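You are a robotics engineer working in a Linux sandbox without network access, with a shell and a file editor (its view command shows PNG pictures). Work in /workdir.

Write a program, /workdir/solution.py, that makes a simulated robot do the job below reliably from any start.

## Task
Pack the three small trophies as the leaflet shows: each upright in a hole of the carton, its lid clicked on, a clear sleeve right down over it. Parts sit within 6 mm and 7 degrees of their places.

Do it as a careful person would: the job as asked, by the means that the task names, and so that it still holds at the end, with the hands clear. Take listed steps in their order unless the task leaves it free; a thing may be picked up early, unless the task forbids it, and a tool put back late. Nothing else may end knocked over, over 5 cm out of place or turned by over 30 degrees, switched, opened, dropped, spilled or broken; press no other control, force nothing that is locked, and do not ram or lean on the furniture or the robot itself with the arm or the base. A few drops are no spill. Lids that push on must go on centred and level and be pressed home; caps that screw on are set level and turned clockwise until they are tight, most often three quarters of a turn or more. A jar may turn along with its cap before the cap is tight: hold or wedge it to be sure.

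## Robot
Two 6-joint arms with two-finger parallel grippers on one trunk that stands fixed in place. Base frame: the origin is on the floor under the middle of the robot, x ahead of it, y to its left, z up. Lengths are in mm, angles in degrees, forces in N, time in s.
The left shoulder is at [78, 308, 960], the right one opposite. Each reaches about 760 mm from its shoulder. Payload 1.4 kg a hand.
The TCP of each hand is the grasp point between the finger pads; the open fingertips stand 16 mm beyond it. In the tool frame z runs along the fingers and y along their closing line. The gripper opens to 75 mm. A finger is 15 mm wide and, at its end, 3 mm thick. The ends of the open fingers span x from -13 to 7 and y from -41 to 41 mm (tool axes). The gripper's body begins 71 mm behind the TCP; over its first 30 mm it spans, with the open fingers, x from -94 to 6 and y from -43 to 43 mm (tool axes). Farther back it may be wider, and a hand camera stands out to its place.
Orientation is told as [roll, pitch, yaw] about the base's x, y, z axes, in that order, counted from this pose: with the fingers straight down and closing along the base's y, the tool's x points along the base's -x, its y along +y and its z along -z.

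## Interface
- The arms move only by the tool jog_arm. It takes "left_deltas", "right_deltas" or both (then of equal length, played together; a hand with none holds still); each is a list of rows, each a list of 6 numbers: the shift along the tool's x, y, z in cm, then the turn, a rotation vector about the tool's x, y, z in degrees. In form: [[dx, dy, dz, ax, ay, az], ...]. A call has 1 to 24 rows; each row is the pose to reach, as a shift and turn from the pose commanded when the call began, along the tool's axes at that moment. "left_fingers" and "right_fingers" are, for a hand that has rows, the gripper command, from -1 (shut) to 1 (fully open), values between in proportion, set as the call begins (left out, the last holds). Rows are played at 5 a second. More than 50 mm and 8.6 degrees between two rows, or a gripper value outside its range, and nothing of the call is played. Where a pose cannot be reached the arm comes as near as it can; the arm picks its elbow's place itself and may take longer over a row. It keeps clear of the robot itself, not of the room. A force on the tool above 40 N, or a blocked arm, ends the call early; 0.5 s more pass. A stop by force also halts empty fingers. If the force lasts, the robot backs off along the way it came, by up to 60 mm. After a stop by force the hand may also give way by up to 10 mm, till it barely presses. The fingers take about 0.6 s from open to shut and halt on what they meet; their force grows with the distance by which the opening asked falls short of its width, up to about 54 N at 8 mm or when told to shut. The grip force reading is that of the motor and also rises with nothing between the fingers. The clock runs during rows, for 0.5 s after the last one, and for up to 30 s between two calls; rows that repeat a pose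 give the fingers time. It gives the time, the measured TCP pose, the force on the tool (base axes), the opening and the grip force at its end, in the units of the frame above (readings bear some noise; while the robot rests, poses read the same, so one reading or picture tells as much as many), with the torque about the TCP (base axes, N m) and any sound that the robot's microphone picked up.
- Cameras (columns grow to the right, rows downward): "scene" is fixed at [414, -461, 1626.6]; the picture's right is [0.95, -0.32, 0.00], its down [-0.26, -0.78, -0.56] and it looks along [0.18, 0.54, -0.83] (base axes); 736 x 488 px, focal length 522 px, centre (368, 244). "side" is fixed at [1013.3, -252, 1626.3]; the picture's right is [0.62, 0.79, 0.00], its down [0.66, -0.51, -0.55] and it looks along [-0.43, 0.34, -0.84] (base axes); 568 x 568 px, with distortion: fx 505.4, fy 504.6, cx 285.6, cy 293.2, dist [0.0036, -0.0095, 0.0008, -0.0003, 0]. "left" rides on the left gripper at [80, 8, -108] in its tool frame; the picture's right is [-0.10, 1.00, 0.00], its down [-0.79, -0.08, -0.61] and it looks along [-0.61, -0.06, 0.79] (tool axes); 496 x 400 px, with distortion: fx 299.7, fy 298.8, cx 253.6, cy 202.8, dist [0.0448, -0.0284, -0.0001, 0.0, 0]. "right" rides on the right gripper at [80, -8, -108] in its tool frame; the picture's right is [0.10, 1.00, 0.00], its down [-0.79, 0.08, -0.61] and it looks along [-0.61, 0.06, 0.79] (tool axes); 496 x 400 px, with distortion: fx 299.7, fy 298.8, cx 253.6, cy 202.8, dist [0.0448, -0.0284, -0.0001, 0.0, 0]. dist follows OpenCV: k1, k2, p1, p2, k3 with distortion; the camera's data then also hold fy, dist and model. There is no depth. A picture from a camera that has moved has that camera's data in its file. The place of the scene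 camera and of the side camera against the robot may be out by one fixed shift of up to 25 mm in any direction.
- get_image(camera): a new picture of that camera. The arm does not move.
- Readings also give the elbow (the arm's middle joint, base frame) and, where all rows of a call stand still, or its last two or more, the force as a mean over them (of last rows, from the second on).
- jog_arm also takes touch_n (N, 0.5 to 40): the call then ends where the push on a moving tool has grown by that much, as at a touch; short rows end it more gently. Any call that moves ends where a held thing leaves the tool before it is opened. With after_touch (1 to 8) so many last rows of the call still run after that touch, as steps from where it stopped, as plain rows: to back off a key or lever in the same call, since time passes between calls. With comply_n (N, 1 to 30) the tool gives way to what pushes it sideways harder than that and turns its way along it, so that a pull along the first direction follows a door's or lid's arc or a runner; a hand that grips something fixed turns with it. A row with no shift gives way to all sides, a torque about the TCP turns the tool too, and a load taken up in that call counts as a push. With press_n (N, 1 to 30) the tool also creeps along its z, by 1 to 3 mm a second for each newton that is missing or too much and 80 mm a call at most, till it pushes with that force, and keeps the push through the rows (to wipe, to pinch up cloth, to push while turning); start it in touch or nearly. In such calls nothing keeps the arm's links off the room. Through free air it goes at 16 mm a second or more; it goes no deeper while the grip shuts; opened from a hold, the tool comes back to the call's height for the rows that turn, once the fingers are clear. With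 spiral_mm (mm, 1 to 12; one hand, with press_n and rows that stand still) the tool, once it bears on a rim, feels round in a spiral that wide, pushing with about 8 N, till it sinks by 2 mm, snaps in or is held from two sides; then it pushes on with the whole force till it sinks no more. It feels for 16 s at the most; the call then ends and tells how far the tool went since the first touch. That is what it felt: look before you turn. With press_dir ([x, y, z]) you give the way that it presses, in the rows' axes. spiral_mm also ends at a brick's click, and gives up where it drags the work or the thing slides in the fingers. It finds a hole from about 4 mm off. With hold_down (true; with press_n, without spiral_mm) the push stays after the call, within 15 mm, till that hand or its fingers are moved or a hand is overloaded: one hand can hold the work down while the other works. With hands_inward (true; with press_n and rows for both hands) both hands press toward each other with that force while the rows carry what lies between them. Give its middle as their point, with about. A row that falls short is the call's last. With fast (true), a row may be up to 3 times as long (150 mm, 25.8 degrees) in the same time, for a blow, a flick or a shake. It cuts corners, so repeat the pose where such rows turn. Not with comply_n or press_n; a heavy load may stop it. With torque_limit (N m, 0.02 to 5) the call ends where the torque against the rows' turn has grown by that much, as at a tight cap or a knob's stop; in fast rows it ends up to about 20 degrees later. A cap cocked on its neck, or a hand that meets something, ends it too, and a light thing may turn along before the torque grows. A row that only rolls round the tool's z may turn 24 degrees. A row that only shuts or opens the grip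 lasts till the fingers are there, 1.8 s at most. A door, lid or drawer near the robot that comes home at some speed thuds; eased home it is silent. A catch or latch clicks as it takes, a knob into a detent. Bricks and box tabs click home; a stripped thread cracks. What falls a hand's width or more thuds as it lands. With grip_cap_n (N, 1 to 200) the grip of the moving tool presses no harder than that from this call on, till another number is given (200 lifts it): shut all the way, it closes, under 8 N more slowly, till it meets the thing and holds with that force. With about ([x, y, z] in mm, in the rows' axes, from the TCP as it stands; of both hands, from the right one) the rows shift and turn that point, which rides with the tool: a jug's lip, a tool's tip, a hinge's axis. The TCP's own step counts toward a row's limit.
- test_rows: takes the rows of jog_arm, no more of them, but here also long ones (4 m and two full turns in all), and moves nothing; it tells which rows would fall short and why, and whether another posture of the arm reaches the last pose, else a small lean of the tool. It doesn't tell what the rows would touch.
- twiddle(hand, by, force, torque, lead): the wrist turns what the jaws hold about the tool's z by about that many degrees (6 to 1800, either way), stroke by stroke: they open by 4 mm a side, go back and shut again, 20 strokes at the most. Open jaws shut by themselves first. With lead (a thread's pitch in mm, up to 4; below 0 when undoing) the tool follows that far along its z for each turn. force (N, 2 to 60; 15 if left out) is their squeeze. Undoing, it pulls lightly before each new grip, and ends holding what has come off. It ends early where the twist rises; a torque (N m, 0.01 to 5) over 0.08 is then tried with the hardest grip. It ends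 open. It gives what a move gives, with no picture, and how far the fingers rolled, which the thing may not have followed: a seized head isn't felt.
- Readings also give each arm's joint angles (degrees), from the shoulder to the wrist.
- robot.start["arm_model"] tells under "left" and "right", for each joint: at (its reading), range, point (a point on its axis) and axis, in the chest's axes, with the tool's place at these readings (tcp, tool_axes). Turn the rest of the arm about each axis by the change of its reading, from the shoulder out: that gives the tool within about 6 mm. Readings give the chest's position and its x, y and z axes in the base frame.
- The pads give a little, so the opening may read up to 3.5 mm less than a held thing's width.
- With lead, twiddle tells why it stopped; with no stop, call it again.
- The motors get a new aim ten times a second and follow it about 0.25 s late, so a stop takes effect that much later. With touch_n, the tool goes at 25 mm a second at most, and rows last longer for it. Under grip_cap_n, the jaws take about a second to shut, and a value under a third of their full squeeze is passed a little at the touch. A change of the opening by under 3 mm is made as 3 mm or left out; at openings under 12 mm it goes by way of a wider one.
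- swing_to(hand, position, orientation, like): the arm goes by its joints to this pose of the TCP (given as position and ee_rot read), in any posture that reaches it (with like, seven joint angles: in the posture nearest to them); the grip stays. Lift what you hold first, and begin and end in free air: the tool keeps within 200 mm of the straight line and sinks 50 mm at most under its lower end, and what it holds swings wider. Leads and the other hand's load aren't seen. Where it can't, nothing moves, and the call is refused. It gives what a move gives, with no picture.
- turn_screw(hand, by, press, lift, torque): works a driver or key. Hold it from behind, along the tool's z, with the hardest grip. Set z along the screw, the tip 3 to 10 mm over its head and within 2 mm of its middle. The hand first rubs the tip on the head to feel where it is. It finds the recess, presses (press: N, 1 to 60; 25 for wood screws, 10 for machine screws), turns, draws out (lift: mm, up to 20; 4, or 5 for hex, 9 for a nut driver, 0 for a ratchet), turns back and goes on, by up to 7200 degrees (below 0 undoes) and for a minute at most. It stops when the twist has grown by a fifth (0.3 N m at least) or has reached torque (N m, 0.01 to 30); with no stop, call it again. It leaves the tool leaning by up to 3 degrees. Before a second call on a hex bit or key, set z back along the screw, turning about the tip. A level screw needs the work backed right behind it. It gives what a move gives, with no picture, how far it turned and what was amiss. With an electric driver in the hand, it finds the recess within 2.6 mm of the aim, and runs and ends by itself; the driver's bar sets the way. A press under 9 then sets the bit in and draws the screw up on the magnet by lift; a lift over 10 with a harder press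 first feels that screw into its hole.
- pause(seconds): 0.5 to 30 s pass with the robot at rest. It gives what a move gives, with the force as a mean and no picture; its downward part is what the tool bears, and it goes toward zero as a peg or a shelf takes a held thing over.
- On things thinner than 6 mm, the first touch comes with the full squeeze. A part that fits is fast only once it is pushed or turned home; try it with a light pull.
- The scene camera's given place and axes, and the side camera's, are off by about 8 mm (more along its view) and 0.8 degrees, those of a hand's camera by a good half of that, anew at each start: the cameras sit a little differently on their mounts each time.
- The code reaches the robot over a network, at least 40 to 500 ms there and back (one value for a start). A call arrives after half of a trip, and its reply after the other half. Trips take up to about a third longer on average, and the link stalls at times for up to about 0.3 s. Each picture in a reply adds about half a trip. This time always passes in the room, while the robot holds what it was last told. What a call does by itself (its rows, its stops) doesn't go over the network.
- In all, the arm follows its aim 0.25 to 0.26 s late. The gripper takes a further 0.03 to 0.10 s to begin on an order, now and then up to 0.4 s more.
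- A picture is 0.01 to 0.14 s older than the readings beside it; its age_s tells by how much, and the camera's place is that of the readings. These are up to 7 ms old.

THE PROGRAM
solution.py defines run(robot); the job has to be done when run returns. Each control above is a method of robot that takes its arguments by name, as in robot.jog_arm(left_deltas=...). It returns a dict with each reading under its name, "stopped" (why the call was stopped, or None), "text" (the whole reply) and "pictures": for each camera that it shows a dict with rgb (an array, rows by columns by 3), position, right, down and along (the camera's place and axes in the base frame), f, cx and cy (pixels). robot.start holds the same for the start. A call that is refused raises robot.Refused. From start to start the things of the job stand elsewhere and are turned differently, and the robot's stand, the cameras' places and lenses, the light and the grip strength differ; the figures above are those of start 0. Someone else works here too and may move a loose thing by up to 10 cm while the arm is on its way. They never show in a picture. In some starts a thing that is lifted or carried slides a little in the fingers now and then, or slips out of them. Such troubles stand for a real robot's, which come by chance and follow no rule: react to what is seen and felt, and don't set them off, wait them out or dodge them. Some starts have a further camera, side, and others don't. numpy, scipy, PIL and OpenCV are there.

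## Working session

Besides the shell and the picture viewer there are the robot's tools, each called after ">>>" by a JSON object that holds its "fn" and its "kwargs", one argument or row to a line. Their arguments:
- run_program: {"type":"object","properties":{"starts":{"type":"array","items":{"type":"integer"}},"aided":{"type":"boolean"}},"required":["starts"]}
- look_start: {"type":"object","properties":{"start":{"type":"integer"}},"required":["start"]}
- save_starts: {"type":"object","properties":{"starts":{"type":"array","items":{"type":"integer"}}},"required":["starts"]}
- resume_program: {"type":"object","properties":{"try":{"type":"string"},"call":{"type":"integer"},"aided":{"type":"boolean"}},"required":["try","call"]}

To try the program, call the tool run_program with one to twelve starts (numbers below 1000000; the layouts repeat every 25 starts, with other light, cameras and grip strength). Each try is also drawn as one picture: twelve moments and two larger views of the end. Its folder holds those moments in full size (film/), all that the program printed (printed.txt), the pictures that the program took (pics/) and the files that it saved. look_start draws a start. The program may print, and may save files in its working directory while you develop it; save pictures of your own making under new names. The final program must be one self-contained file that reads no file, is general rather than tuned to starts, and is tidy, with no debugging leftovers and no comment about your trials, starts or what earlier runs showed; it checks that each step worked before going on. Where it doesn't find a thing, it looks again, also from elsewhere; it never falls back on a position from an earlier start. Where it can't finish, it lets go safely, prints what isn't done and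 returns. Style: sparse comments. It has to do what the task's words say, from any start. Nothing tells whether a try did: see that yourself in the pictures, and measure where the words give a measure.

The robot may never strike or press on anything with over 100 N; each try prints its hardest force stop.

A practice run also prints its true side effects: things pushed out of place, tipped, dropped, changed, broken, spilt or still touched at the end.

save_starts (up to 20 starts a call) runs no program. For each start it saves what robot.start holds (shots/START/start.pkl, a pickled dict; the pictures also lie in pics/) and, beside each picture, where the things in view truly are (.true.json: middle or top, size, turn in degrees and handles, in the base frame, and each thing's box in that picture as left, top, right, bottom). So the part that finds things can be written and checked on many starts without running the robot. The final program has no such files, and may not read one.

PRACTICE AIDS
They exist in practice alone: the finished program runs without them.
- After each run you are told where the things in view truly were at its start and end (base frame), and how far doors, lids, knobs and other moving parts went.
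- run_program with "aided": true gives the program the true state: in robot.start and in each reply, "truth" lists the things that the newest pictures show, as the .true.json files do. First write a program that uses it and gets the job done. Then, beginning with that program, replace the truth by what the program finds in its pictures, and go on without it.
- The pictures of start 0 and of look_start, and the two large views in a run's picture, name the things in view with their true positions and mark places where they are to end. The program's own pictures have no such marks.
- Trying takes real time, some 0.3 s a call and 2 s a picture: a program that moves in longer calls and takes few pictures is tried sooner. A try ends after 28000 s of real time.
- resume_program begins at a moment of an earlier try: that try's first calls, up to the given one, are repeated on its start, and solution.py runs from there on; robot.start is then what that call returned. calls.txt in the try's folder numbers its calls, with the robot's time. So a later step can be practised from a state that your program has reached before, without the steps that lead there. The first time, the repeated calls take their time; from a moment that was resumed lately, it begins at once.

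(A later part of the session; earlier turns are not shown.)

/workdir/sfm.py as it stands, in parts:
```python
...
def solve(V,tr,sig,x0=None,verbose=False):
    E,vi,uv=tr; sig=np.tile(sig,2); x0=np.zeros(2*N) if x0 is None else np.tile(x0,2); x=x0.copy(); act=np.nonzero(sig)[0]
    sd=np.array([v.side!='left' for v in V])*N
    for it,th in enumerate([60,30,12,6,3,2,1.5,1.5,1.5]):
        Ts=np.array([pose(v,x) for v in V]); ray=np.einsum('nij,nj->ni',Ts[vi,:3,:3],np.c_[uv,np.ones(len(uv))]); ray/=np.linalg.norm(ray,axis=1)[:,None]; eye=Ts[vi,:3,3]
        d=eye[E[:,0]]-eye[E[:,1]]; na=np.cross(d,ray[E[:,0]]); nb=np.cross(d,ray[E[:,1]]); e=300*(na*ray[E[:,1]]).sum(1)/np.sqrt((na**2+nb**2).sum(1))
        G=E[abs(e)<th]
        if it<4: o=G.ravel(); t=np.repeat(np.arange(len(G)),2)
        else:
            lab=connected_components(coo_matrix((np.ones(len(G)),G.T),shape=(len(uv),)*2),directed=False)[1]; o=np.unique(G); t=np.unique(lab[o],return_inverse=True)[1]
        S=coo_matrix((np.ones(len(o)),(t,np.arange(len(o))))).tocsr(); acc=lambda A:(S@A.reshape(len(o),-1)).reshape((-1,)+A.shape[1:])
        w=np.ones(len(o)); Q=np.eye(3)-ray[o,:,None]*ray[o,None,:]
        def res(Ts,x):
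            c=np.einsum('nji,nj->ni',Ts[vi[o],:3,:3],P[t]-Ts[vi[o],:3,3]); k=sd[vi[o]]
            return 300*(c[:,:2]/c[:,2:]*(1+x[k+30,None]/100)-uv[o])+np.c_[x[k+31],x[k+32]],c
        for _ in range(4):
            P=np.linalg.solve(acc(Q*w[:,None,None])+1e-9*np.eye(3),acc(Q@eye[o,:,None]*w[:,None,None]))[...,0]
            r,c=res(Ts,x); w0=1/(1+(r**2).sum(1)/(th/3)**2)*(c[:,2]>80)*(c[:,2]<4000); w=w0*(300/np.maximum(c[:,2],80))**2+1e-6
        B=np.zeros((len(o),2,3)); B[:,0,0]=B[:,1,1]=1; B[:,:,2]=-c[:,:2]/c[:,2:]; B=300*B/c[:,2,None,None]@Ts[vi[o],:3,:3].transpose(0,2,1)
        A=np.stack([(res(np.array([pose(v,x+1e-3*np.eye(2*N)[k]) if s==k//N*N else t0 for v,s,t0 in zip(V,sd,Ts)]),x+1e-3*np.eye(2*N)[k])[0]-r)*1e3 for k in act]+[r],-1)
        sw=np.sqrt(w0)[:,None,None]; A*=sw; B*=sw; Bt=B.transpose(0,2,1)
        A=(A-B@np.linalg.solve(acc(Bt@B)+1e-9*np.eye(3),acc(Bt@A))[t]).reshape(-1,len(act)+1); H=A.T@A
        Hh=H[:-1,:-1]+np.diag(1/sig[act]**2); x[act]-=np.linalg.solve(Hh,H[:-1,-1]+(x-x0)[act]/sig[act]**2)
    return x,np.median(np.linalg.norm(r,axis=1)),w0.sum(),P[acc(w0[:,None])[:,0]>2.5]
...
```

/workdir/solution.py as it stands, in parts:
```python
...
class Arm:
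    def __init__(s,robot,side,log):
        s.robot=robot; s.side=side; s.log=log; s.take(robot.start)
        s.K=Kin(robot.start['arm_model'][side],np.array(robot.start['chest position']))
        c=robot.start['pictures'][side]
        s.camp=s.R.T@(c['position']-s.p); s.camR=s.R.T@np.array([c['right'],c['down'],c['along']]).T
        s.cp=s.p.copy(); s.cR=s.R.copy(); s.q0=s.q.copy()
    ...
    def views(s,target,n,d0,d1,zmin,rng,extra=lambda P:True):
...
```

View /workdir/v.png

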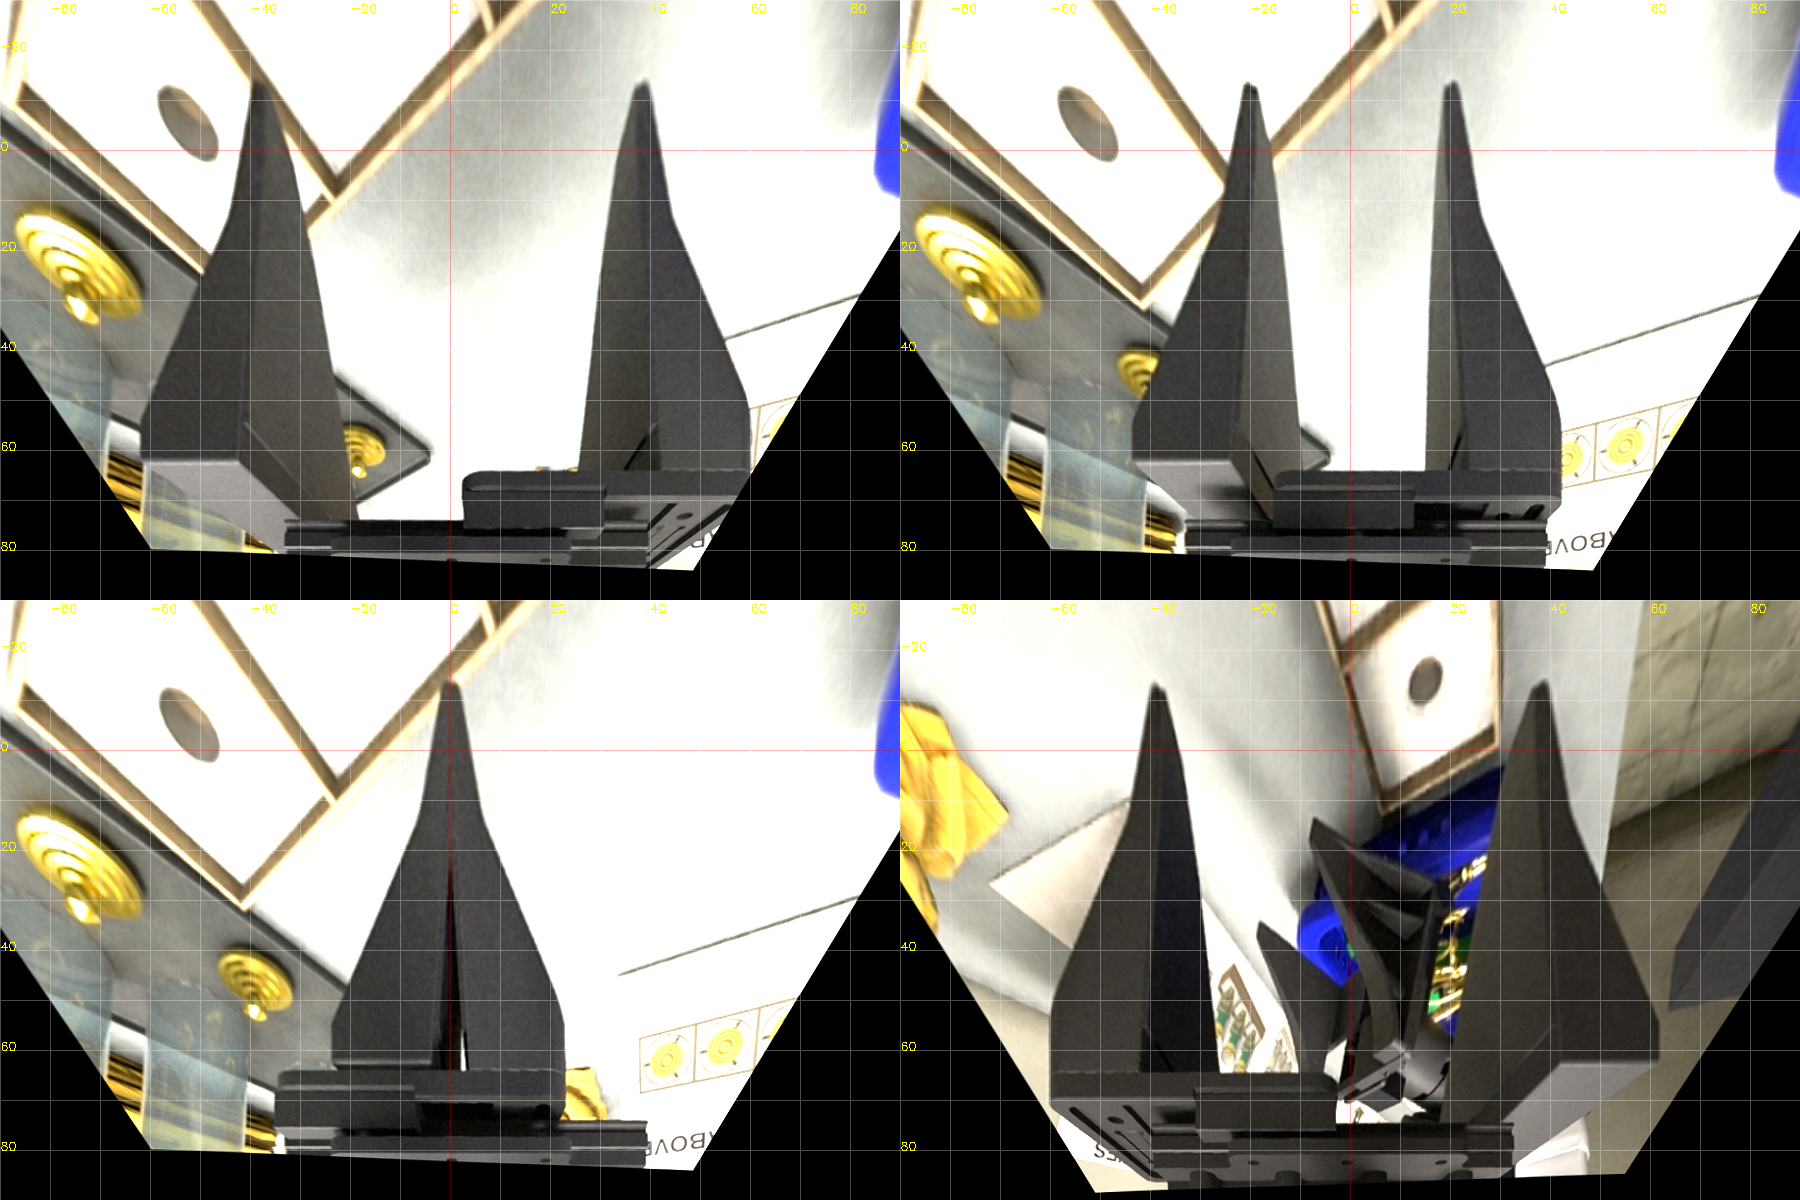

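```bash
cd /workdir
mkdir -p src; cat > src/a_geom.py <<'E'
"""Packs three small trophies: each upright in a hole of the carton, its lid clicked on, a sleeve over it.

Lengths are in mm and angles in degrees. Poses are 4x4 matrices, often stacked. A part's own frame
has its origin in the middle of its foot and z along its axis.
"""
import itertools

import cv2
import numpy as np
from numpy.linalg import inv, norm
from scipy import ndimage, sparse
from scipy.sparse.csgraph import connected_components
from scipy.spatial.transform import Rotation

CELL_PITCH, CELL_HALF, CELL_FLOOR, CARTON_TOP, HOLE_FLOOR = 81.0, 39.0, 29.0, 38.0, 3.0
TROPHY_HEIGHT, LID_PLUG, SLEEVE_HEIGHT, SLEEVE_RADIUS, TRAY_FLOOR = 149.0, 4.0, 160.0, 34.0, 4.0

# Turned parts as stacks of cones: (lower height, its radius, upper height, its radius).
SHAPES = {
    "trophy": [(0, 8.5, 27, 8.5), (27, 9, 65, 22), (65, 22, 112, 29), (112, 17.3, 149, 19.8)],
    "lid": [(0, 17, 4, 17), (4, 24, 8, 24), (8, 20, 18, 8), (18, 7, 37, 7)],
    "sleeve": [(0, SLEEVE_RADIUS, SLEEVE_HEIGHT, SLEEVE_RADIUS)],
}
# A finger along the tool's z: its thickness, and how far it extends along the tool's -x.
FINGER_Z = np.array([-71.0, -55, -45, -30, -14, 0, 15])
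FINGER_THICK = np.array([24.0, 24, 20.5, 14, 7, 4, 2.5])
FINGER_BACK = np.array([90.0, 80, 54, 36, 24, 15, 8])
OPEN = 75.0


class Trouble(Exception):
    """A step did not work out."""


# ---------------------------------------------------------------- geometry

def pose(rotation=np.eye(3), position=(0, 0, 0)):
    rotation, position = np.asarray(rotation), np.asarray(position)
    out = np.zeros(np.broadcast_shapes(rotation.shape[:-2], position.shape[:-1]) + (4, 4))
    out[..., :3, :3], out[..., :3, 3], out[..., 3, 3] = rotation, position, 1
    return out


def vec(*parts):
    return np.stack(np.broadcast_arrays(*parts), -1).astype(float)


def unit(v):
    return v / (norm(v, axis=-1, keepdims=True) + 1e-12)


def shift(x=0.0, y=0.0, z=0.0):
    return pose(position=vec(x, y, z))


def turn(axis, angle):
    angle = np.radians(angle)
    i, j = {"x": (1, 2), "y": (2, 0), "z": (0, 1)}[axis]
    out = np.tile(np.eye(4), np.shape(angle) + (1, 1))
    out[..., i, i] = out[..., j, j] = np.cos(angle)
    out[..., j, i], out[..., i, j] = np.sin(angle), -np.sin(angle)
    return out


def from_step(step):
    return pose(Rotation.from_rotvec(step[..., 3:], degrees=True).as_matrix(), step[..., :3])


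def to_step(frame):
    return np.concatenate([frame[..., :3, 3], Rotation.from_matrix(frame[..., :3, :3]).as_rotvec(degrees=True)], -1)


def place(frame, points):
    return points @ np.swapaxes(frame[..., :3, :3], -1, -2) + frame[..., None, :3, 3]


def along(frame, height):
    return frame[..., :3, 3] + height * frame[..., :3, 2]


def lean(frame):
    return np.degrees(np.arccos(np.clip(frame[..., 2, 2], -1, 1)))


def heading(v):
    return np.degrees(np.arctan2(v[..., 1], v[..., 0]))


def grid(*axes):
    return [a.ravel() for a in np.meshgrid(*axes, indexing="ij")]


def outside(*excess):
    """Signed distance to a solid, from the distances beyond its mutually square faces."""
    return np.sqrt(sum(np.maximum(e, 0) ** 2 for e in excess)) + np.minimum(np.maximum.reduce(excess), 0)


def hand_distance(points, gap):
    x, y, z = points[..., 0], np.abs(points[..., 1]), points[..., 2]
    thick, back = np.interp(z, FINGER_Z, FINGER_THICK), np.interp(z, FINGER_Z, FINGER_BACK)
    return np.minimum.reduce([
        outside(np.maximum(x - 7, 0.75 * (-back - x)), np.maximum(gap / 2 - y, y - gap / 2 - thick), np.abs(z + 28) - 43),
        outside(np.abs(x + 44) - 50, y - 43, np.abs(z + 75) - 11),
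        outside(np.hypot(x + 44, y) - 30, np.abs(z + 140) - 56),
        outside(np.abs(x) - 94, y - 14, np.abs(z + 117) - 8),
        norm(vec(x - 87, np.maximum(y - 9, 0), z + 117), axis=-1) - 18])


class Thing:
    def __init__(self, kind, frame):
        self.kind, self.frame = kind, frame
        self.seat = None

    def distance(self, points):
        x, y, z = np.moveaxis(place(inv(self.frame), points), -1, 0)
        if self.kind == "carton":
            return outside(np.abs(x) - 123, np.abs(y) - 42, z - CARTON_TOP)
        if self.kind == "crate":
            edge = np.maximum(np.abs(x) - 150, np.abs(y) - 115)
            return outside(np.maximum(edge, -edge - np.interp(z, [0, 60], [27, 16])), z - 60)
        radius = np.hypot(x, y)
        return np.minimum.reduce([outside(radius - np.interp(z, [z0, z1], [r0, r1]), np.maximum(z0 - z, z - z1))
                                  for z0, r0, z1, r1 in SHAPES[self.kind]])

    def skin(self):
        rings = [(z, np.interp(z, [z0, z1], [r0, r1])) for z0, r0, z1, r1 in SHAPES[self.kind]
                 for z in np.linspace(z0, z1, 2 + int((z1 - z0) / 40))]
        a = np.radians(np.arange(0, 360, 45))
        return np.vstack([vec(r * np.cos(a), r * np.sin(a), z) for z, r in rings])

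    @property
    def middle(self):
        return along(self.frame, SHAPES[self.kind][-1][2] / 2 if self.kind in SHAPES else 30)


E
cat > src/b_arm.py <<'E'
# ---------------------------------------------------------------- arms

class Arm:
    """One arm. `motor` holds the angles that it reads, `q` the angles that its links truly have."""

    MASSES = np.array([0, 1.47, 0.98, 0.47, 0.4, 0.7])
    SAG = np.array([0, 0.02, 0.03, 0.3, 0.3, 0])
    PLAY_UNDER_LOAD = np.array([0, 0.12, 0.12, 0.12, 0.08, 0.03])
    PLAY_IN_MOTION = np.array([0.12, 0, 0, 0, 0.02, 0.04])
    FRICTION_LAG = np.array([0.13, 0.3, 0.2, 0.2, 0.2, 0.15])

    def __init__(self, robot, side):
        self.robot, self.side = robot, side
        self.sign = 1 if side == "right" else -1
        model, joints = robot.start["arm_model"][side], [0, 1, 3, 4, 5, 6]
        self.limits = np.array(model["range"])[joints]
        self.base = np.array([*model["point"][0][:2], round(robot.start["chest position"][2])])
        self.offsets, self.mount_error, self.slack = np.zeros(6), np.zeros(6), np.zeros(6)
        self.motor = self.held = self.hold = None
        self.read(robot.start)
        self.aim = self.motor.copy()
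        self.nominal_mount = inv(self.forward(self.motor)) @ camera_frame(robot.start["pictures"][side])

    def links(self, q):
        q = np.moveaxis(q, -1, 0)
        hip = pose(position=self.base) @ turn("z", self.sign * q[0])
        upper = hip @ shift(20) @ turn("y", q[1])
        fore = upper @ shift(z=264) @ turn("y", q[2] - 90)
        wrist = fore @ shift(245, 0, 60) @ turn("y", q[3] - 90)
        knuckle = wrist @ shift(z=-74.1) @ turn("x", self.sign * (90 - q[4]))
        return hip, upper, fore, wrist, knuckle, knuckle @ turn("z", -self.sign * q[5]) @ turn("y", 180)

    def forward(self, q):
        return self.links(q)[-1] @ shift(44, 0, 166.3)

    def inverse(self, tool):
        centre = (tool @ shift(-44, 0, -166.3))[..., :3, 3] - self.base
        yaw = heading(centre)
        m = turn("z", -yaw) @ tool @ turn("y", 180)
        pitch = np.arctan2(m[..., 0, 2], m[..., 2, 2])
        out = np.hypot(centre[..., 0], centre[..., 1]) - 20 + 74.1 * np.sin(pitch)
        up = centre[..., 2] + 74.1 * np.cos(pitch)
        upper, fore = 264.0, np.hypot(245, 60)
        bend = np.arccos(np.clip((out ** 2 + up ** 2 - upper ** 2 - fore ** 2) / (2 * upper * fore), -1, 1))
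        shoulder = np.arctan2(out, up) - np.arctan2(fore * np.sin(bend), upper + fore * np.cos(bend))
        elbow = bend + np.arctan2(60, 245)
        return np.degrees(vec(np.radians(self.sign * yaw), shoulder, elbow, pitch + np.pi - shoulder - elbow,
                              np.pi / 2 + self.sign * np.arcsin(np.clip(m[..., 1, 2], -1, 1)),
                              -self.sign * np.arctan2(m[..., 1, 0], m[..., 1, 1])))

    def room(self, q):
        """Degrees left to the nearest joint stop, stretched elbow or folded wrist."""
        low = np.maximum(self.limits[:, 0] + self.offsets + 1, [-80, -50, 30, -90, 20, -180])
        high = np.minimum(self.limits[:, 1] + self.offsets - 1, [95, 180, 165, 180, 160, 180])
        return np.minimum(q - low, high - q).min(-1)

    def axes(self, q):
        links = self.links(q)
        ways = [(2, self.sign), (1, 1), (1, 1), (1, 1), (0, -self.sign), (2, self.sign)]
        return np.array([f[:3, k] * s for f, (k, s) in zip(links, ways)]), np.array([f[:3, 3] for f in links])

    def droop(self, q):
        axes, at = self.axes(q)
        centres = [at[0], (at[1] + at[2]) / 2, (at[2] + at[3]) / 2, (at[3] + at[4]) / 2, at[4], along(self.links(q)[-1], 76)]
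        weights = vec(0, 0, -9.81e-3 * self.MASSES)
        load = np.array([axes[i] @ np.cross(centres[i:] - at[i], weights[i:]).sum(0) for i in range(6)])
        return self.SAG * load + self.PLAY_UNDER_LOAD * np.tanh(load / 0.05)

    def read(self, reply):
        rotation = Rotation.from_euler("xyz", reply[self.side + "_ee_rot"], degrees=True).as_matrix()
        motor = self.inverse(pose(rotation, reply[self.side + "_position"]) @ turn("y", 180))
        if self.motor is not None:
            self.slack = np.clip(self.slack + (motor - self.motor) / 0.13, -1, 1)
        self.motor = motor
        self.bent = motor + self.droop(motor) - self.PLAY_IN_MOTION * self.slack
        self.gap, self.force = reply[self.side + "_finger_gap"], np.array(reply[self.side + "_contact_force"])
        if self.held:
            self.held.frame = self.tool @ self.hold

    @property
    def q(self):
        return self.bent + self.offsets

    @property
    def tool(self):
        return self.forward(self.q)

    @property
    def mount(self):
        return self.nominal_mount @ from_step(self.mount_error)

    def take(self, thing):
        self.held, self.hold = thing, inv(self.tool) @ thing.frame

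    def hand_balls(self, gap):
        balls = [(x, s * (gap / 2 + y), z, 1) for z, thick, back in zip(FINGER_Z, FINGER_THICK, FINGER_BACK)
                 for s in (-1, 1) for x, y in ((6, 1), (6, thick - 1), (1 - back, 1), (-back / 2, thick - 1))]
        balls += [(x, y, -76, 12) for x in (-82, -44, -6) for y in (-31, 0, 31)]
        balls += [(-44, 0, z, 31) for z in (-105, -135, -166)] + [(-82, 0, -100, 15)]
        return np.array(balls + [(x, -self.sign * x / 10, -117, r) for x, r in ((10, 10), (35, 10), (60, 10), (87, 18))])

    def arm_balls(self, q):
        _, upper, fore, wrist, _, _ = self.links(q)
        centres = [place(upper, vec(0, 0, [130, 200, 264])), place(fore, vec([50, 100, 150, 200, 245], 0, 60)),
                   place(wrist, vec([40, 40, 75], 0, [-20, -74, -74]))]
        return np.concatenate(centres, -2), np.array([45, 45, 55, 45, 38, 38, 38, 45, 40, 38, 36])

    def distance(self, points, q=None, gap=None):
        q = self.q if q is None else q
        centres, radii = self.arm_balls(q)
        hand = hand_distance(place(inv(self.forward(q)), points), self.gap if gap is None else gap)
        square = (points ** 2).sum(-1)[..., None] - 2 * points @ centres.T + (centres ** 2).sum(-1)
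        return np.minimum(hand, (np.sqrt(np.maximum(square, 0)) - radii).min(-1))

    def send(self, aims, gap=None, **options):
        """Plays motor angles as rows; returns the last reply."""
        for first in range(0, len(aims), 24):
            chunk = np.array(aims[first:first + 24])
            rows = to_step(inv(self.forward(self.aim)) @ self.forward(chunk)) / [10, 10, 10, 1, 1, 1]
            options[self.side + "_deltas"] = rows.round(4).tolist()
            if gap is not None:
                options[self.side + "_fingers"] = float(np.clip(2 * gap / OPEN - 1, -1, 1))
            reply = self.robot.jog_arm(**options)
            self.read(reply)
            self.aim = chunk[-1]
            if reply["stopped"]:
                self.aim = self.motor.copy()
                break
        return reply

    def follow(self, path, pace=1.0, gap=None):
        """Moves through a list of link angles, straight in joint space."""
        aims, last = [], self.aim
        for before, q in zip([self.q, *path], path):
            aim = q - self.offsets - self.droop(q) + (self.FRICTION_LAG + self.PLAY_IN_MOTION) * np.tanh((q - before) / 0.2)
            probe = self.forward(np.linspace(last, aim, 9))
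            steps = to_step(inv(probe[:-1]) @ probe[1:]) * 8
            size = max(norm(steps[:, :3], axis=1).max() / 40, norm(steps[:, 3:], axis=1).max() / 8, np.abs(aim - last).max() / 10)
            aims += list(np.linspace(last, aim, int(size / pace) + 2)[1:])
            last = aim
        aims.insert(-1, 0.7 * last + 0.3 * ([self.aim] + aims)[-2])
        reply = self.send(aims, gap)
        if reply["stopped"] or np.abs(self.motor - self.aim).max() > 6:
            self.aim = self.motor.copy()
            raise Trouble(f"the {self.side} arm was held up ({reply['stopped']})")

    def line(self, goal, start=None):
        start = self.tool if start is None else start
        step = to_step(inv(start) @ goal)
        count = int(max(norm(step[:3]) / 12, norm(step[3:]) / 4)) + 1
        return self.inverse(start @ from_step(np.linspace(0, 1, count + 1)[1:, None] * step))

    def glide(self, goal, pace=0.4, gap=None):
        path = self.line(goal)
        if self.room(path).min() < -8:
            raise Trouble(f"the {self.side} arm cannot reach")
        self.follow(list(path), pace, gap)

    def settle(self, goal, point=(0, 0, 0), within=0.7, tries=5):
        """Nudges the aim until a point of the tool rests where the goal has it."""
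        target, point = self.inverse(goal), np.array([point], float)
        for _ in range(tries):
            miss = (place(goal, point) - place(self.tool, point))[0]
            if norm(miss * [1, 1, 0.6]) < within and norm(to_step(inv(goal) @ self.tool)[3:]) < 0.8:
                return
            error = np.clip(target - self.q, -1.5, 1.5)
            way = np.tanh(error / 0.08)
            unwound = np.clip(self.FRICTION_LAG - (self.aim - self.motor) * np.sign(error), 0, 2 * self.FRICTION_LAG)
            self.send([self.aim + 0.9 * error + 0.6 * way * unwound])


E
cat > src/c_calib.py <<'E'
# ---------------------------------------------------------------- pictures and calibration

def camera_frame(picture):
    axes = np.array([picture["right"], picture["down"], picture["along"]]).T
    return pose(Rotation.from_matrix(axes).as_matrix(), picture["position"])


def sample(image, pixels, how=cv2.INTER_LINEAR):
    flat = np.nan_to_num(pixels).reshape(-1, pixels.shape[-2], 2).astype(np.float32)
    return cv2.remap(image, flat, None, how).reshape(pixels.shape[:-1] + image.shape[2:])


def ramp(value, low, high):
    return np.clip((value - low) / (high - low), 0, 1)


GREEN, GOLD, BLUE, WHITE, BROWN, CLEAR, RIM = range(7)


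class View:
    """An undistorted picture of a hand camera, with the state of both arms as it was taken."""

    def __init__(self, picture, arm, other):
        self.lens = np.array([[picture["f"], 0, picture["cx"] - 0.5], [0, picture.get("fy", picture["f"]), picture["cy"] - 0.5], [0, 0, 1]])
        self.rgb = cv2.undistort(np.ascontiguousarray(picture["rgb"], np.uint8), self.lens, np.array(picture.get("dist", np.zeros(5))))
        self.arm, self.bent, self.gap = arm, arm.bent, arm.gap
        self.other, self.other_bent, self.other_gap = other, other.bent, other.gap
        self.spots = self.cached = None

    @property
    def frame(self):
        return self.arm.forward(self.bent + self.arm.offsets) @ self.arm.mount

    def pixels(self, seen):
        return (seen @ self.lens.T)[..., :2] / np.maximum(seen[..., 2:], 1e-3)

    def project(self, points):
        return self.pixels(place(inv(self.frame), points))

    def rays(self, pixels):
        return unit(vec(pixels[..., 0], pixels[..., 1], 1) @ inv(self.lens).T @ self.frame[:3, :3].T)

    def on_plane(self, pixels, height):
        eye, rays = self.frame[:3, 3], self.rays(pixels)
        return eye + rays * (height - eye[2]) / np.minimum(rays[..., 2:], -1e-3)

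    def free(self, margin):
        """Mask of the pixels that the camera's own hand leaves free."""
        mask = np.zeros(self.rgb.shape[:2], np.uint8)
        mask[2:-2, 2:-2] = 1
        blocks = [vec(*grid([-94, 7], [-62, 62], [-64, -90]))]
        for s, i in itertools.product((-1, 1), range(len(FINGER_Z) - 1)):
            blocks.append(np.vstack([vec([7, 7, -FINGER_BACK[k]], s * (self.gap / 2 + np.array([0, FINGER_THICK[k], 0])), FINGER_Z[k])
                                     for k in (i, i + 1)]))
        for block in blocks:
            corners = self.pixels(place(inv(self.arm.mount), block))
            cv2.fillConvexPoly(mask, cv2.convexHull(corners.round().astype(np.int32)), 0)
        mask[2:] = np.minimum.accumulate(mask[2:], 0)
        return cv2.erode(mask, np.ones((2 * margin + 1,) * 2, np.uint8))

    def layers(self):
        """The smoothed picture, how well each pixel matches each colour, and the free mask."""
        if self.cached is None:
            smooth, free = cv2.GaussianBlur(self.rgb.astype(np.float32), (0, 0), 0.7), self.free(2)
            top = smooth.max(2)
            grey = (top - smooth.min(2) < 0.3 * top) & (top > 60) & (top < 240) & (free > 0)
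            cast = np.median(smooth[grey] / smooth[grey].mean(1, keepdims=True), 0) if grey.sum() > 2000 else 1
            r, g, b = np.moveaxis(smooth / cast, -1, 0)
            warm = (np.minimum(r, g) - b) / (top + 15)
            colours = [ramp((g - np.maximum(r, 0.85 * b) - 0.03 * g) / (g + 12), 0.08, 0.3),
                       np.maximum(ramp(warm, 0.2, 0.38) * ramp(r / (g + 1), 0.85, 0.97), ramp(r, 235, 250) * ramp(warm, 0.03, 0.12)),
                       ramp((b - np.maximum(r, g)) / (b + 12), 0.12, 0.35),
                       ramp(b / np.percentile(b[free > 0], 97), 0.3, 0.9) * ramp(warm, 0.22, 0.1),
                       ramp((r - b) / (r + 12), 0.1, 0.3)]
            self.cached = smooth, np.dstack(colours + [0 * r, 0 * r]).astype(np.float16), free.astype(np.float32)
        return self.cached

    def colour(self, which):
        return self.layers()[1][..., which].astype(np.float32)

    def features(self):
        if self.spots is None:
            sift = cv2.SIFT_create(900, contrastThreshold=0.012, enable_precise_upscale=True)
            points, marks = sift.detectAndCompute(cv2.cvtColor(self.rgb, cv2.COLOR_RGB2GRAY), self.free(8))
            keep = [i for i, p in enumerate(points) if p.size < 9]
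            self.spots = np.array([points[i].pt for i in keep]).reshape(-1, 2)
            self.marks = np.sqrt(marks[keep] / marks[keep].sum(1, keepdims=True)) if keep else np.zeros((0, 128))
        return self.spots, self.marks


class Calibration:
    """Finds joint offsets and camera mounts that make the hand cameras' pictures agree with each other."""

    SPREAD = np.tile([1, 1, 1, 3, 3, 3, 5, 5, 8, 0.5, 0.5, 0.5], 2)
    # The outer edge of a finger as its camera sees it: height along the tool's z, thickness.
    FINGER_EDGE = np.array([[12, 1.5], [-13, 6.4], [-44, 20.0], [-54, 23.3]])

    def __init__(self, arms):
        self.arms, self.views, self.matches, self.finger_edges = arms, [], [], {}

    def add(self, view):
        spots, marks = view.features()
        if len(spots) < 10:
            return
        starts = np.cumsum([0] + [len(v.spots) for v in self.views])
        rays, eye, mine = view.rays(spots), view.frame[:3, 3], np.arange(len(spots))
        for start, earlier in zip(starts, self.views):
            base = eye - earlier.frame[:3, 3]
            likeness = marks @ earlier.marks.T
            theirs = likeness.argmax(1)
            best, good = likeness[mine, theirs], likeness.argmax(0)[theirs] == mine
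            likeness[mine, theirs] = 0
            good &= 1 - best < 0.55 * (1 - likeness.max(1))
            good &= np.abs((unit(np.cross(base, rays)) * earlier.rays(earlier.spots[theirs])).sum(1)) < 0.2
            if good.sum() >= 6 and norm(base) > 15:
                self.matches.append(np.c_[starts[-1] + mine[good], start + theirs[good]])
        self.views.append(view)

    def measure_fingers(self, arm, views):
        """Places the camera on its hand by the open fingers, which stand out in the mean of many pictures."""
        mean = cv2.GaussianBlur(np.mean([v.rgb.max(2) for v in views], 0).astype(np.float32), (0, 0), 0.7)
        edge = np.vstack([np.linspace(a, b, 12)[1:-1] for a, b in zip(self.FINGER_EDGE, self.FINGER_EDGE[1:])])
        slope = np.repeat(np.diff(self.FINGER_EDGE, axis=0), 10, 0)
        half, pixels = views[0].gap / 2, views[0].pixels
        points = np.vstack([vec(7, s * (half + edge[:, 1]), edge[:, 0]) for s in (-1, 1)] + [vec(7, [-half - 0.5, half + 0.5] * 3, 13.8)])
        tangents = unit(np.vstack([vec(0, slope[:, 1], s * slope[:, 0]) for s in (-1, 1)] + [vec(0, np.ones(6), 0)]))

        def outline(error):
            to_camera = inv(arm.nominal_mount @ from_step(error))
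            at = pixels(place(to_camera, points))
            return at, unit(pixels(place(to_camera, points + tangents)) - at)[..., ::-1] * [1, -1]

        errors = vec(*grid(np.arange(-14, 14.1, 1), np.arange(-14, 14.1, 1), np.arange(-24, 24.1, 2)), 0, 0, 0)
        at, normals = outline(errors)
        error = errors[np.tanh((sample(mean, at + 3 * normals) - sample(mean, at - 3 * normals)) / 40).sum(1).argmax()]
        for reach in (5, 2.5):
            at, normals = outline(error)
            steps = np.arange(-reach, reach + 0.01, 0.1)
            lines = at[:, None] + normals[:, None] * steps[:, None]
            rise = sample(mean, lines + normals[:, None], cv2.INTER_CUBIC) - sample(mean, lines - normals[:, None], cv2.INTER_CUBIC)
            found = at + normals * steps[rise.argmax(1), None]

            def misses(error, found=found, normals=normals):
                return ((outline(error)[0] - found) * normals).sum(-1)

            for _ in range(4):
                miss = misses(error)
                slopes = (misses(error + 1e-3 * np.eye(6)[:3]) - miss).T * 1e3
                weights = 1 / (1 + (3 * miss / reach) ** 2)
                error = error - np.r_[np.linalg.solve(slopes.T * weights @ slopes, slopes.T * weights @ miss), 0, 0, 0]
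        if np.median(np.abs(misses(error))) < 0.8:
            arm.mount_error, self.finger_edges[arm] = error, misses

    def solve(self, gates):
        """Bundle adjustment; `gates` are the shrinking pixel errors up to which a match counts."""
        if not self.matches:
            raise Trouble("the hand cameras' pictures have nothing in common")
        matches = np.vstack(self.matches)
        owner = np.repeat(np.arange(len(self.views)), [len(v.spots) for v in self.views])
        seen = np.vstack([(v.spots - v.lens[:2, 2]) / np.diag(v.lens)[:2] for v in self.views])
        bent, side = np.array([v.bent for v in self.views]), np.array([self.arms.index(v.arm) for v in self.views])
        x = np.concatenate([np.r_[arm.offsets, arm.mount_error] for arm in self.arms])

        def cameras(x):
            out = np.zeros((len(bent), 4, 4))
            for k, (arm, own) in enumerate(zip(self.arms, x.reshape(2, 12))):
                out[side == k] = arm.forward(bent[side == k] + own[:6]) @ arm.nominal_mount @ from_step(own[6:])
            return out

        for gate in gates:
            frames = cameras(x)[owner]
            rays, eyes = unit(np.einsum("nij,nj->ni", frames[:, :3, :3], vec(*seen.T, 1))), frames[:, :3, 3]
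            first, second = (np.cross(eyes[matches[:, 0]] - eyes[matches[:, 1]], rays[m]) for m in matches.T)
            off = 300 * (first * rays[matches[:, 1]]).sum(1) / np.sqrt((first ** 2 + second ** 2).sum(1))
            good = matches[np.abs(off) < gate]
            if len(good) < 30:
                raise Trouble("the hand cameras' pictures do not agree")
            if gate > 4:
                used, track = good.ravel(), np.repeat(np.arange(len(good)), 2)
            else:
                labels = connected_components(sparse.coo_matrix((np.ones(len(good)), good.T), (len(seen),) * 2), directed=False)[1]
                used = np.unique(good)
                track = np.unique(labels[used], return_inverse=True)[1]
            gather = sparse.csr_matrix((np.ones(len(used)), (track, np.arange(len(used)))))

            def per_track(square, right):
                square, right = ((gather @ a.reshape(len(used), -1)).reshape(-1, *a.shape[1:]) for a in (square, right))
                return np.linalg.solve(square + 1e-9 * np.eye(3), right)[track]

            def reproject(x):
                frames = cameras(x)[owner[used]]
                local = np.einsum("nji,nj->ni", frames[:, :3, :3], points - frames[:, :3, 3])
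                return 300 * (local[:, :2] / local[:, 2:] - seen[used]), local

            across, pull = np.eye(3) - rays[used, :, None] * rays[used, None, :], np.ones((len(used), 1, 1))
            for _ in range(4):
                points = per_track(across * pull, across @ eyes[used, :, None] * pull)[..., 0]
                miss, local = reproject(x)
                trust = (local[:, 2] > 80) * (local[:, 2] < 4000) / (1 + (miss ** 2).sum(1) / (gate / 3) ** 2)
                pull = (trust * (300 / np.maximum(local[:, 2], 80)) ** 2 + 1e-6)[:, None, None]
            by_point = np.concatenate([np.tile(np.eye(2), (len(used), 1, 1)), -(local[:, :2] / local[:, 2:])[..., None]], -1)
            by_point = 300 / local[:, 2, None, None] * by_point @ frames[used, :3, :3].transpose(0, 2, 1)
            system = np.stack([(reproject(x + e)[0] - miss) * 1e3 for e in 1e-3 * np.eye(24)] + [miss], -1)
            by_point, system = (a * np.sqrt(trust)[:, None, None] for a in (by_point, system))
            flipped = by_point.transpose(0, 2, 1)
            rows = [(system - by_point @ per_track(flipped @ by_point, flipped @ system)).reshape(-1, 25), np.c_[np.eye(24), x] / self.SPREAD[:, None]]
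            for arm, misses in self.finger_edges.items():
                own = 12 * self.arms.index(arm) + np.arange(6, 12)
                edge = misses(x[own])
                block = np.zeros((len(edge), 25))
                block[:, own], block[:, 24] = (misses(x[own] + 1e-3 * np.eye(6)) - edge).T * 1e3, edge
                rows.append(block / np.sqrt(1 + edge ** 2)[:, None])
            rows = np.vstack(rows)
            x -= np.linalg.solve(rows[:, :24].T @ rows[:, :24], rows[:, :24].T @ rows[:, 24])
        for arm, own in zip(self.arms, x.reshape(2, 12)):
            arm.offsets, arm.mount_error = own[:6], own[6:]
        return np.median(norm(miss, axis=1)), trust.sum()


E
cat > t_cal.py <<'E'
import pickle,time,types
for f in 'a_geom b_arm c_calib'.split(): exec(open(f'src/{f}.py').read())
np.set_printoptions(suppress=True,precision=2,linewidth=200)
def loadv(run):
    log=pickle.load(open(f'runs/{run}/log.pkl','rb')); rb=types.SimpleNamespace(start=log[0]); A=[Arm(rb,'left'),Arm(rb,'right')]; V=[]
    for r in log:
        if 'clock' in r:
            for a in A: a.read(r)
        if 'tag' in r:
            c=list(r['pictures'])[0]; k=c=='right'; v=View(r['pictures'][c],A[k],A[1-k]); v.tag=r['tag']; V.append(v)
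    return log[0],A,V
if __name__=='__main__':
  for run in ['007_start13','007_start3','007_start24']:
    st,A,V=loadv(run); C=Calibration(A); t=time.time()
    for a in A: C.measure_fingers(a,[v for v in V if v.arm is a][::4]); print(a.mount_error, np.median(abs(C.finger_edges[a](a.mount_error))))
    fe=C.finger_edges; C.finger_edges={}
    for v in V: C.add(v)
    print(C.solve([60,30,12,6,3,2,1.5,1.5]),time.time()-t)
    for a in A: m=fe[a](a.mount_error); print(a.offsets,a.mount_error,((m[:30]+m[30:60])/2)[[0,4,9,10,14,19,20,24,29]],m[-2:])
    C.finger_edges=fe; print(C.solve([3,2,1.5,1.5]))
    for a in A: m=fe[a](a.mount_error); print(a.offsets,a.mount_error,((m[:30]+m[30:60])/2)[[0,4,9,10,14,19,20,24,29]],m[-2:])
E
python3 t_cal.py
```

```text
[-0.67 -7.32  5.04  0.    0.    0.  ] 0.428944168055546
[-2.91  3.39 -9.9   0.    0.    0.  ] 0.29462975934522184
(np.float64(0.5061583860622612), np.float64(4070.879817925149)) 4.12166953086853
[ 0.42  0.52 -0.48  1.59  2.05 -2.06] [-0.53 -5.99 -0.36  0.03 -0.13 -0.02] [-2.39 -2.22 -2.13 -0.75 -0.37 -0.05 -1.18 -1.07 -0.48] [1.63 1.37]
[ 1.32  0.41 -0.73  1.48  3.08  3.23] [ -2.5    6.6  -18.03   0.17  -0.43  -0.15] [-1.74 -1.61 -1.39  0.07  0.66  1.15 -0.03 -0.02  1.1 ] [2.56 3.24]
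(np.float64(0.5072282126107311), np.float64(4056.232789991899))
[ 0.43  0.45 -0.37  1.55  2.04 -2.22] [-0.8  -6.89  3.64  0.05 -0.03 -0.15] [-1.25 -1.01 -0.83 -0.37  0.05  0.42 -0.05  0.1   0.75] [ 0.46 -0.25]
[ 1.36  0.43 -0.78  1.52  3.07  3.28] [ -2.23   4.99 -13.68   0.15  -0.44  -0.18] [-1.17 -1.02 -0.77 -0.24  0.33  0.78  0.15  0.17  1.29] [0.8  1.44]
[ 6.97 -2.72  1.58  0.    0.    0.  ] 0.416516670242687
[ 3.52  0.86 -5.56  0.    0.    0.  ] 0.3499757893511919
(np.float64(0.606229196959132), np.float64(3339.8948096822705)) 4.066094160079956
[ 0.08  0.88  0.13 -0.31  0.84 -1.2 ] [ 7.44  0.15 -7.28  0.14  0.06 -0.12] [-2.55 -2.42 -2.27 -0.4  -0.31  0.41 -0.86 -1.28 -0.21] [2.53 3.32]
[-0.45  1.17 -0.09  0.18 -0.83  1.5 ] [  4.82   4.05 -14.09   0.13  -0.43  -0.42] [-1.96 -1.8  -1.7   0.03  0.45  0.96 -0.12 -0.27  0.64] [3.05 3.32]
(np.float64(0.6175918241026287), np.float64(3318.2206521712496))
[ 0.11  0.82  0.1  -0.26  0.88 -1.66] [ 6.21 -1.28 -2.4   0.15  0.3  -0.38] [-1.43 -1.24 -1.   -0.24 -0.12  0.64  0.12 -0.27  0.85] [1.09 0.99]
[-0.43  0.99 -0.07  0.27 -0.82  1.08] [ 5.39  2.34 -8.86  0.15 -0.71  0.06] [-1.18 -0.97 -0.82 -0.22  0.19  0.68  0.3   0.16  1.08] [0.22 1.86]
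[-1.06 -0.72  0.57  0.    0.    0.  ] 0.523233455057176
[ 0.2   2.63 -2.45  0.    0.    0.  ] 0.7468051703317378
(np.float64(0.48281557700587935), np.float64(3815.3721578425952)) 3.7185921669006348
[-0.95  0.67 -0.03  3.23 -0.46 -1.83] [-1.78  0.11 -5.36 -0.25  0.25  0.31] [-2.55 -2.55 -2.47 -1.34 -0.9  -0.59 -1.48 -1.93 -1.27] [0.97 1.25]
[ 0.37  0.31  0.66  0.82 -0.67 -2.01] [ 0.63  3.14 -8.25 -0.58 -0.07 -0.15] [-2.54 -2.48 -2.2  -1.02 -0.25  0.14 -0.99 -1.17 -0.66] [2.39 1.12]
(np.float64(0.48163045098648916), np.float64(3785.465673909657))
[-0.95  0.63  0.22  3.   -0.47 -2.21] [-2.31 -0.8  -0.73 -0.22  0.5  -0.06] [-1.04 -0.96 -0.75 -0.51 -0.    0.41  0.19 -0.21  0.52] [ 0.56 -0.29]
[ 0.48  0.35  0.7   0.74 -0.63 -2.7 ] [ 1.92  1.94 -3.5  -0.55 -0.49  0.43] [-1.31 -1.19 -0.81 -0.62  0.17  0.61  0.15 -0.    0.56] [0.1  0.62]
```

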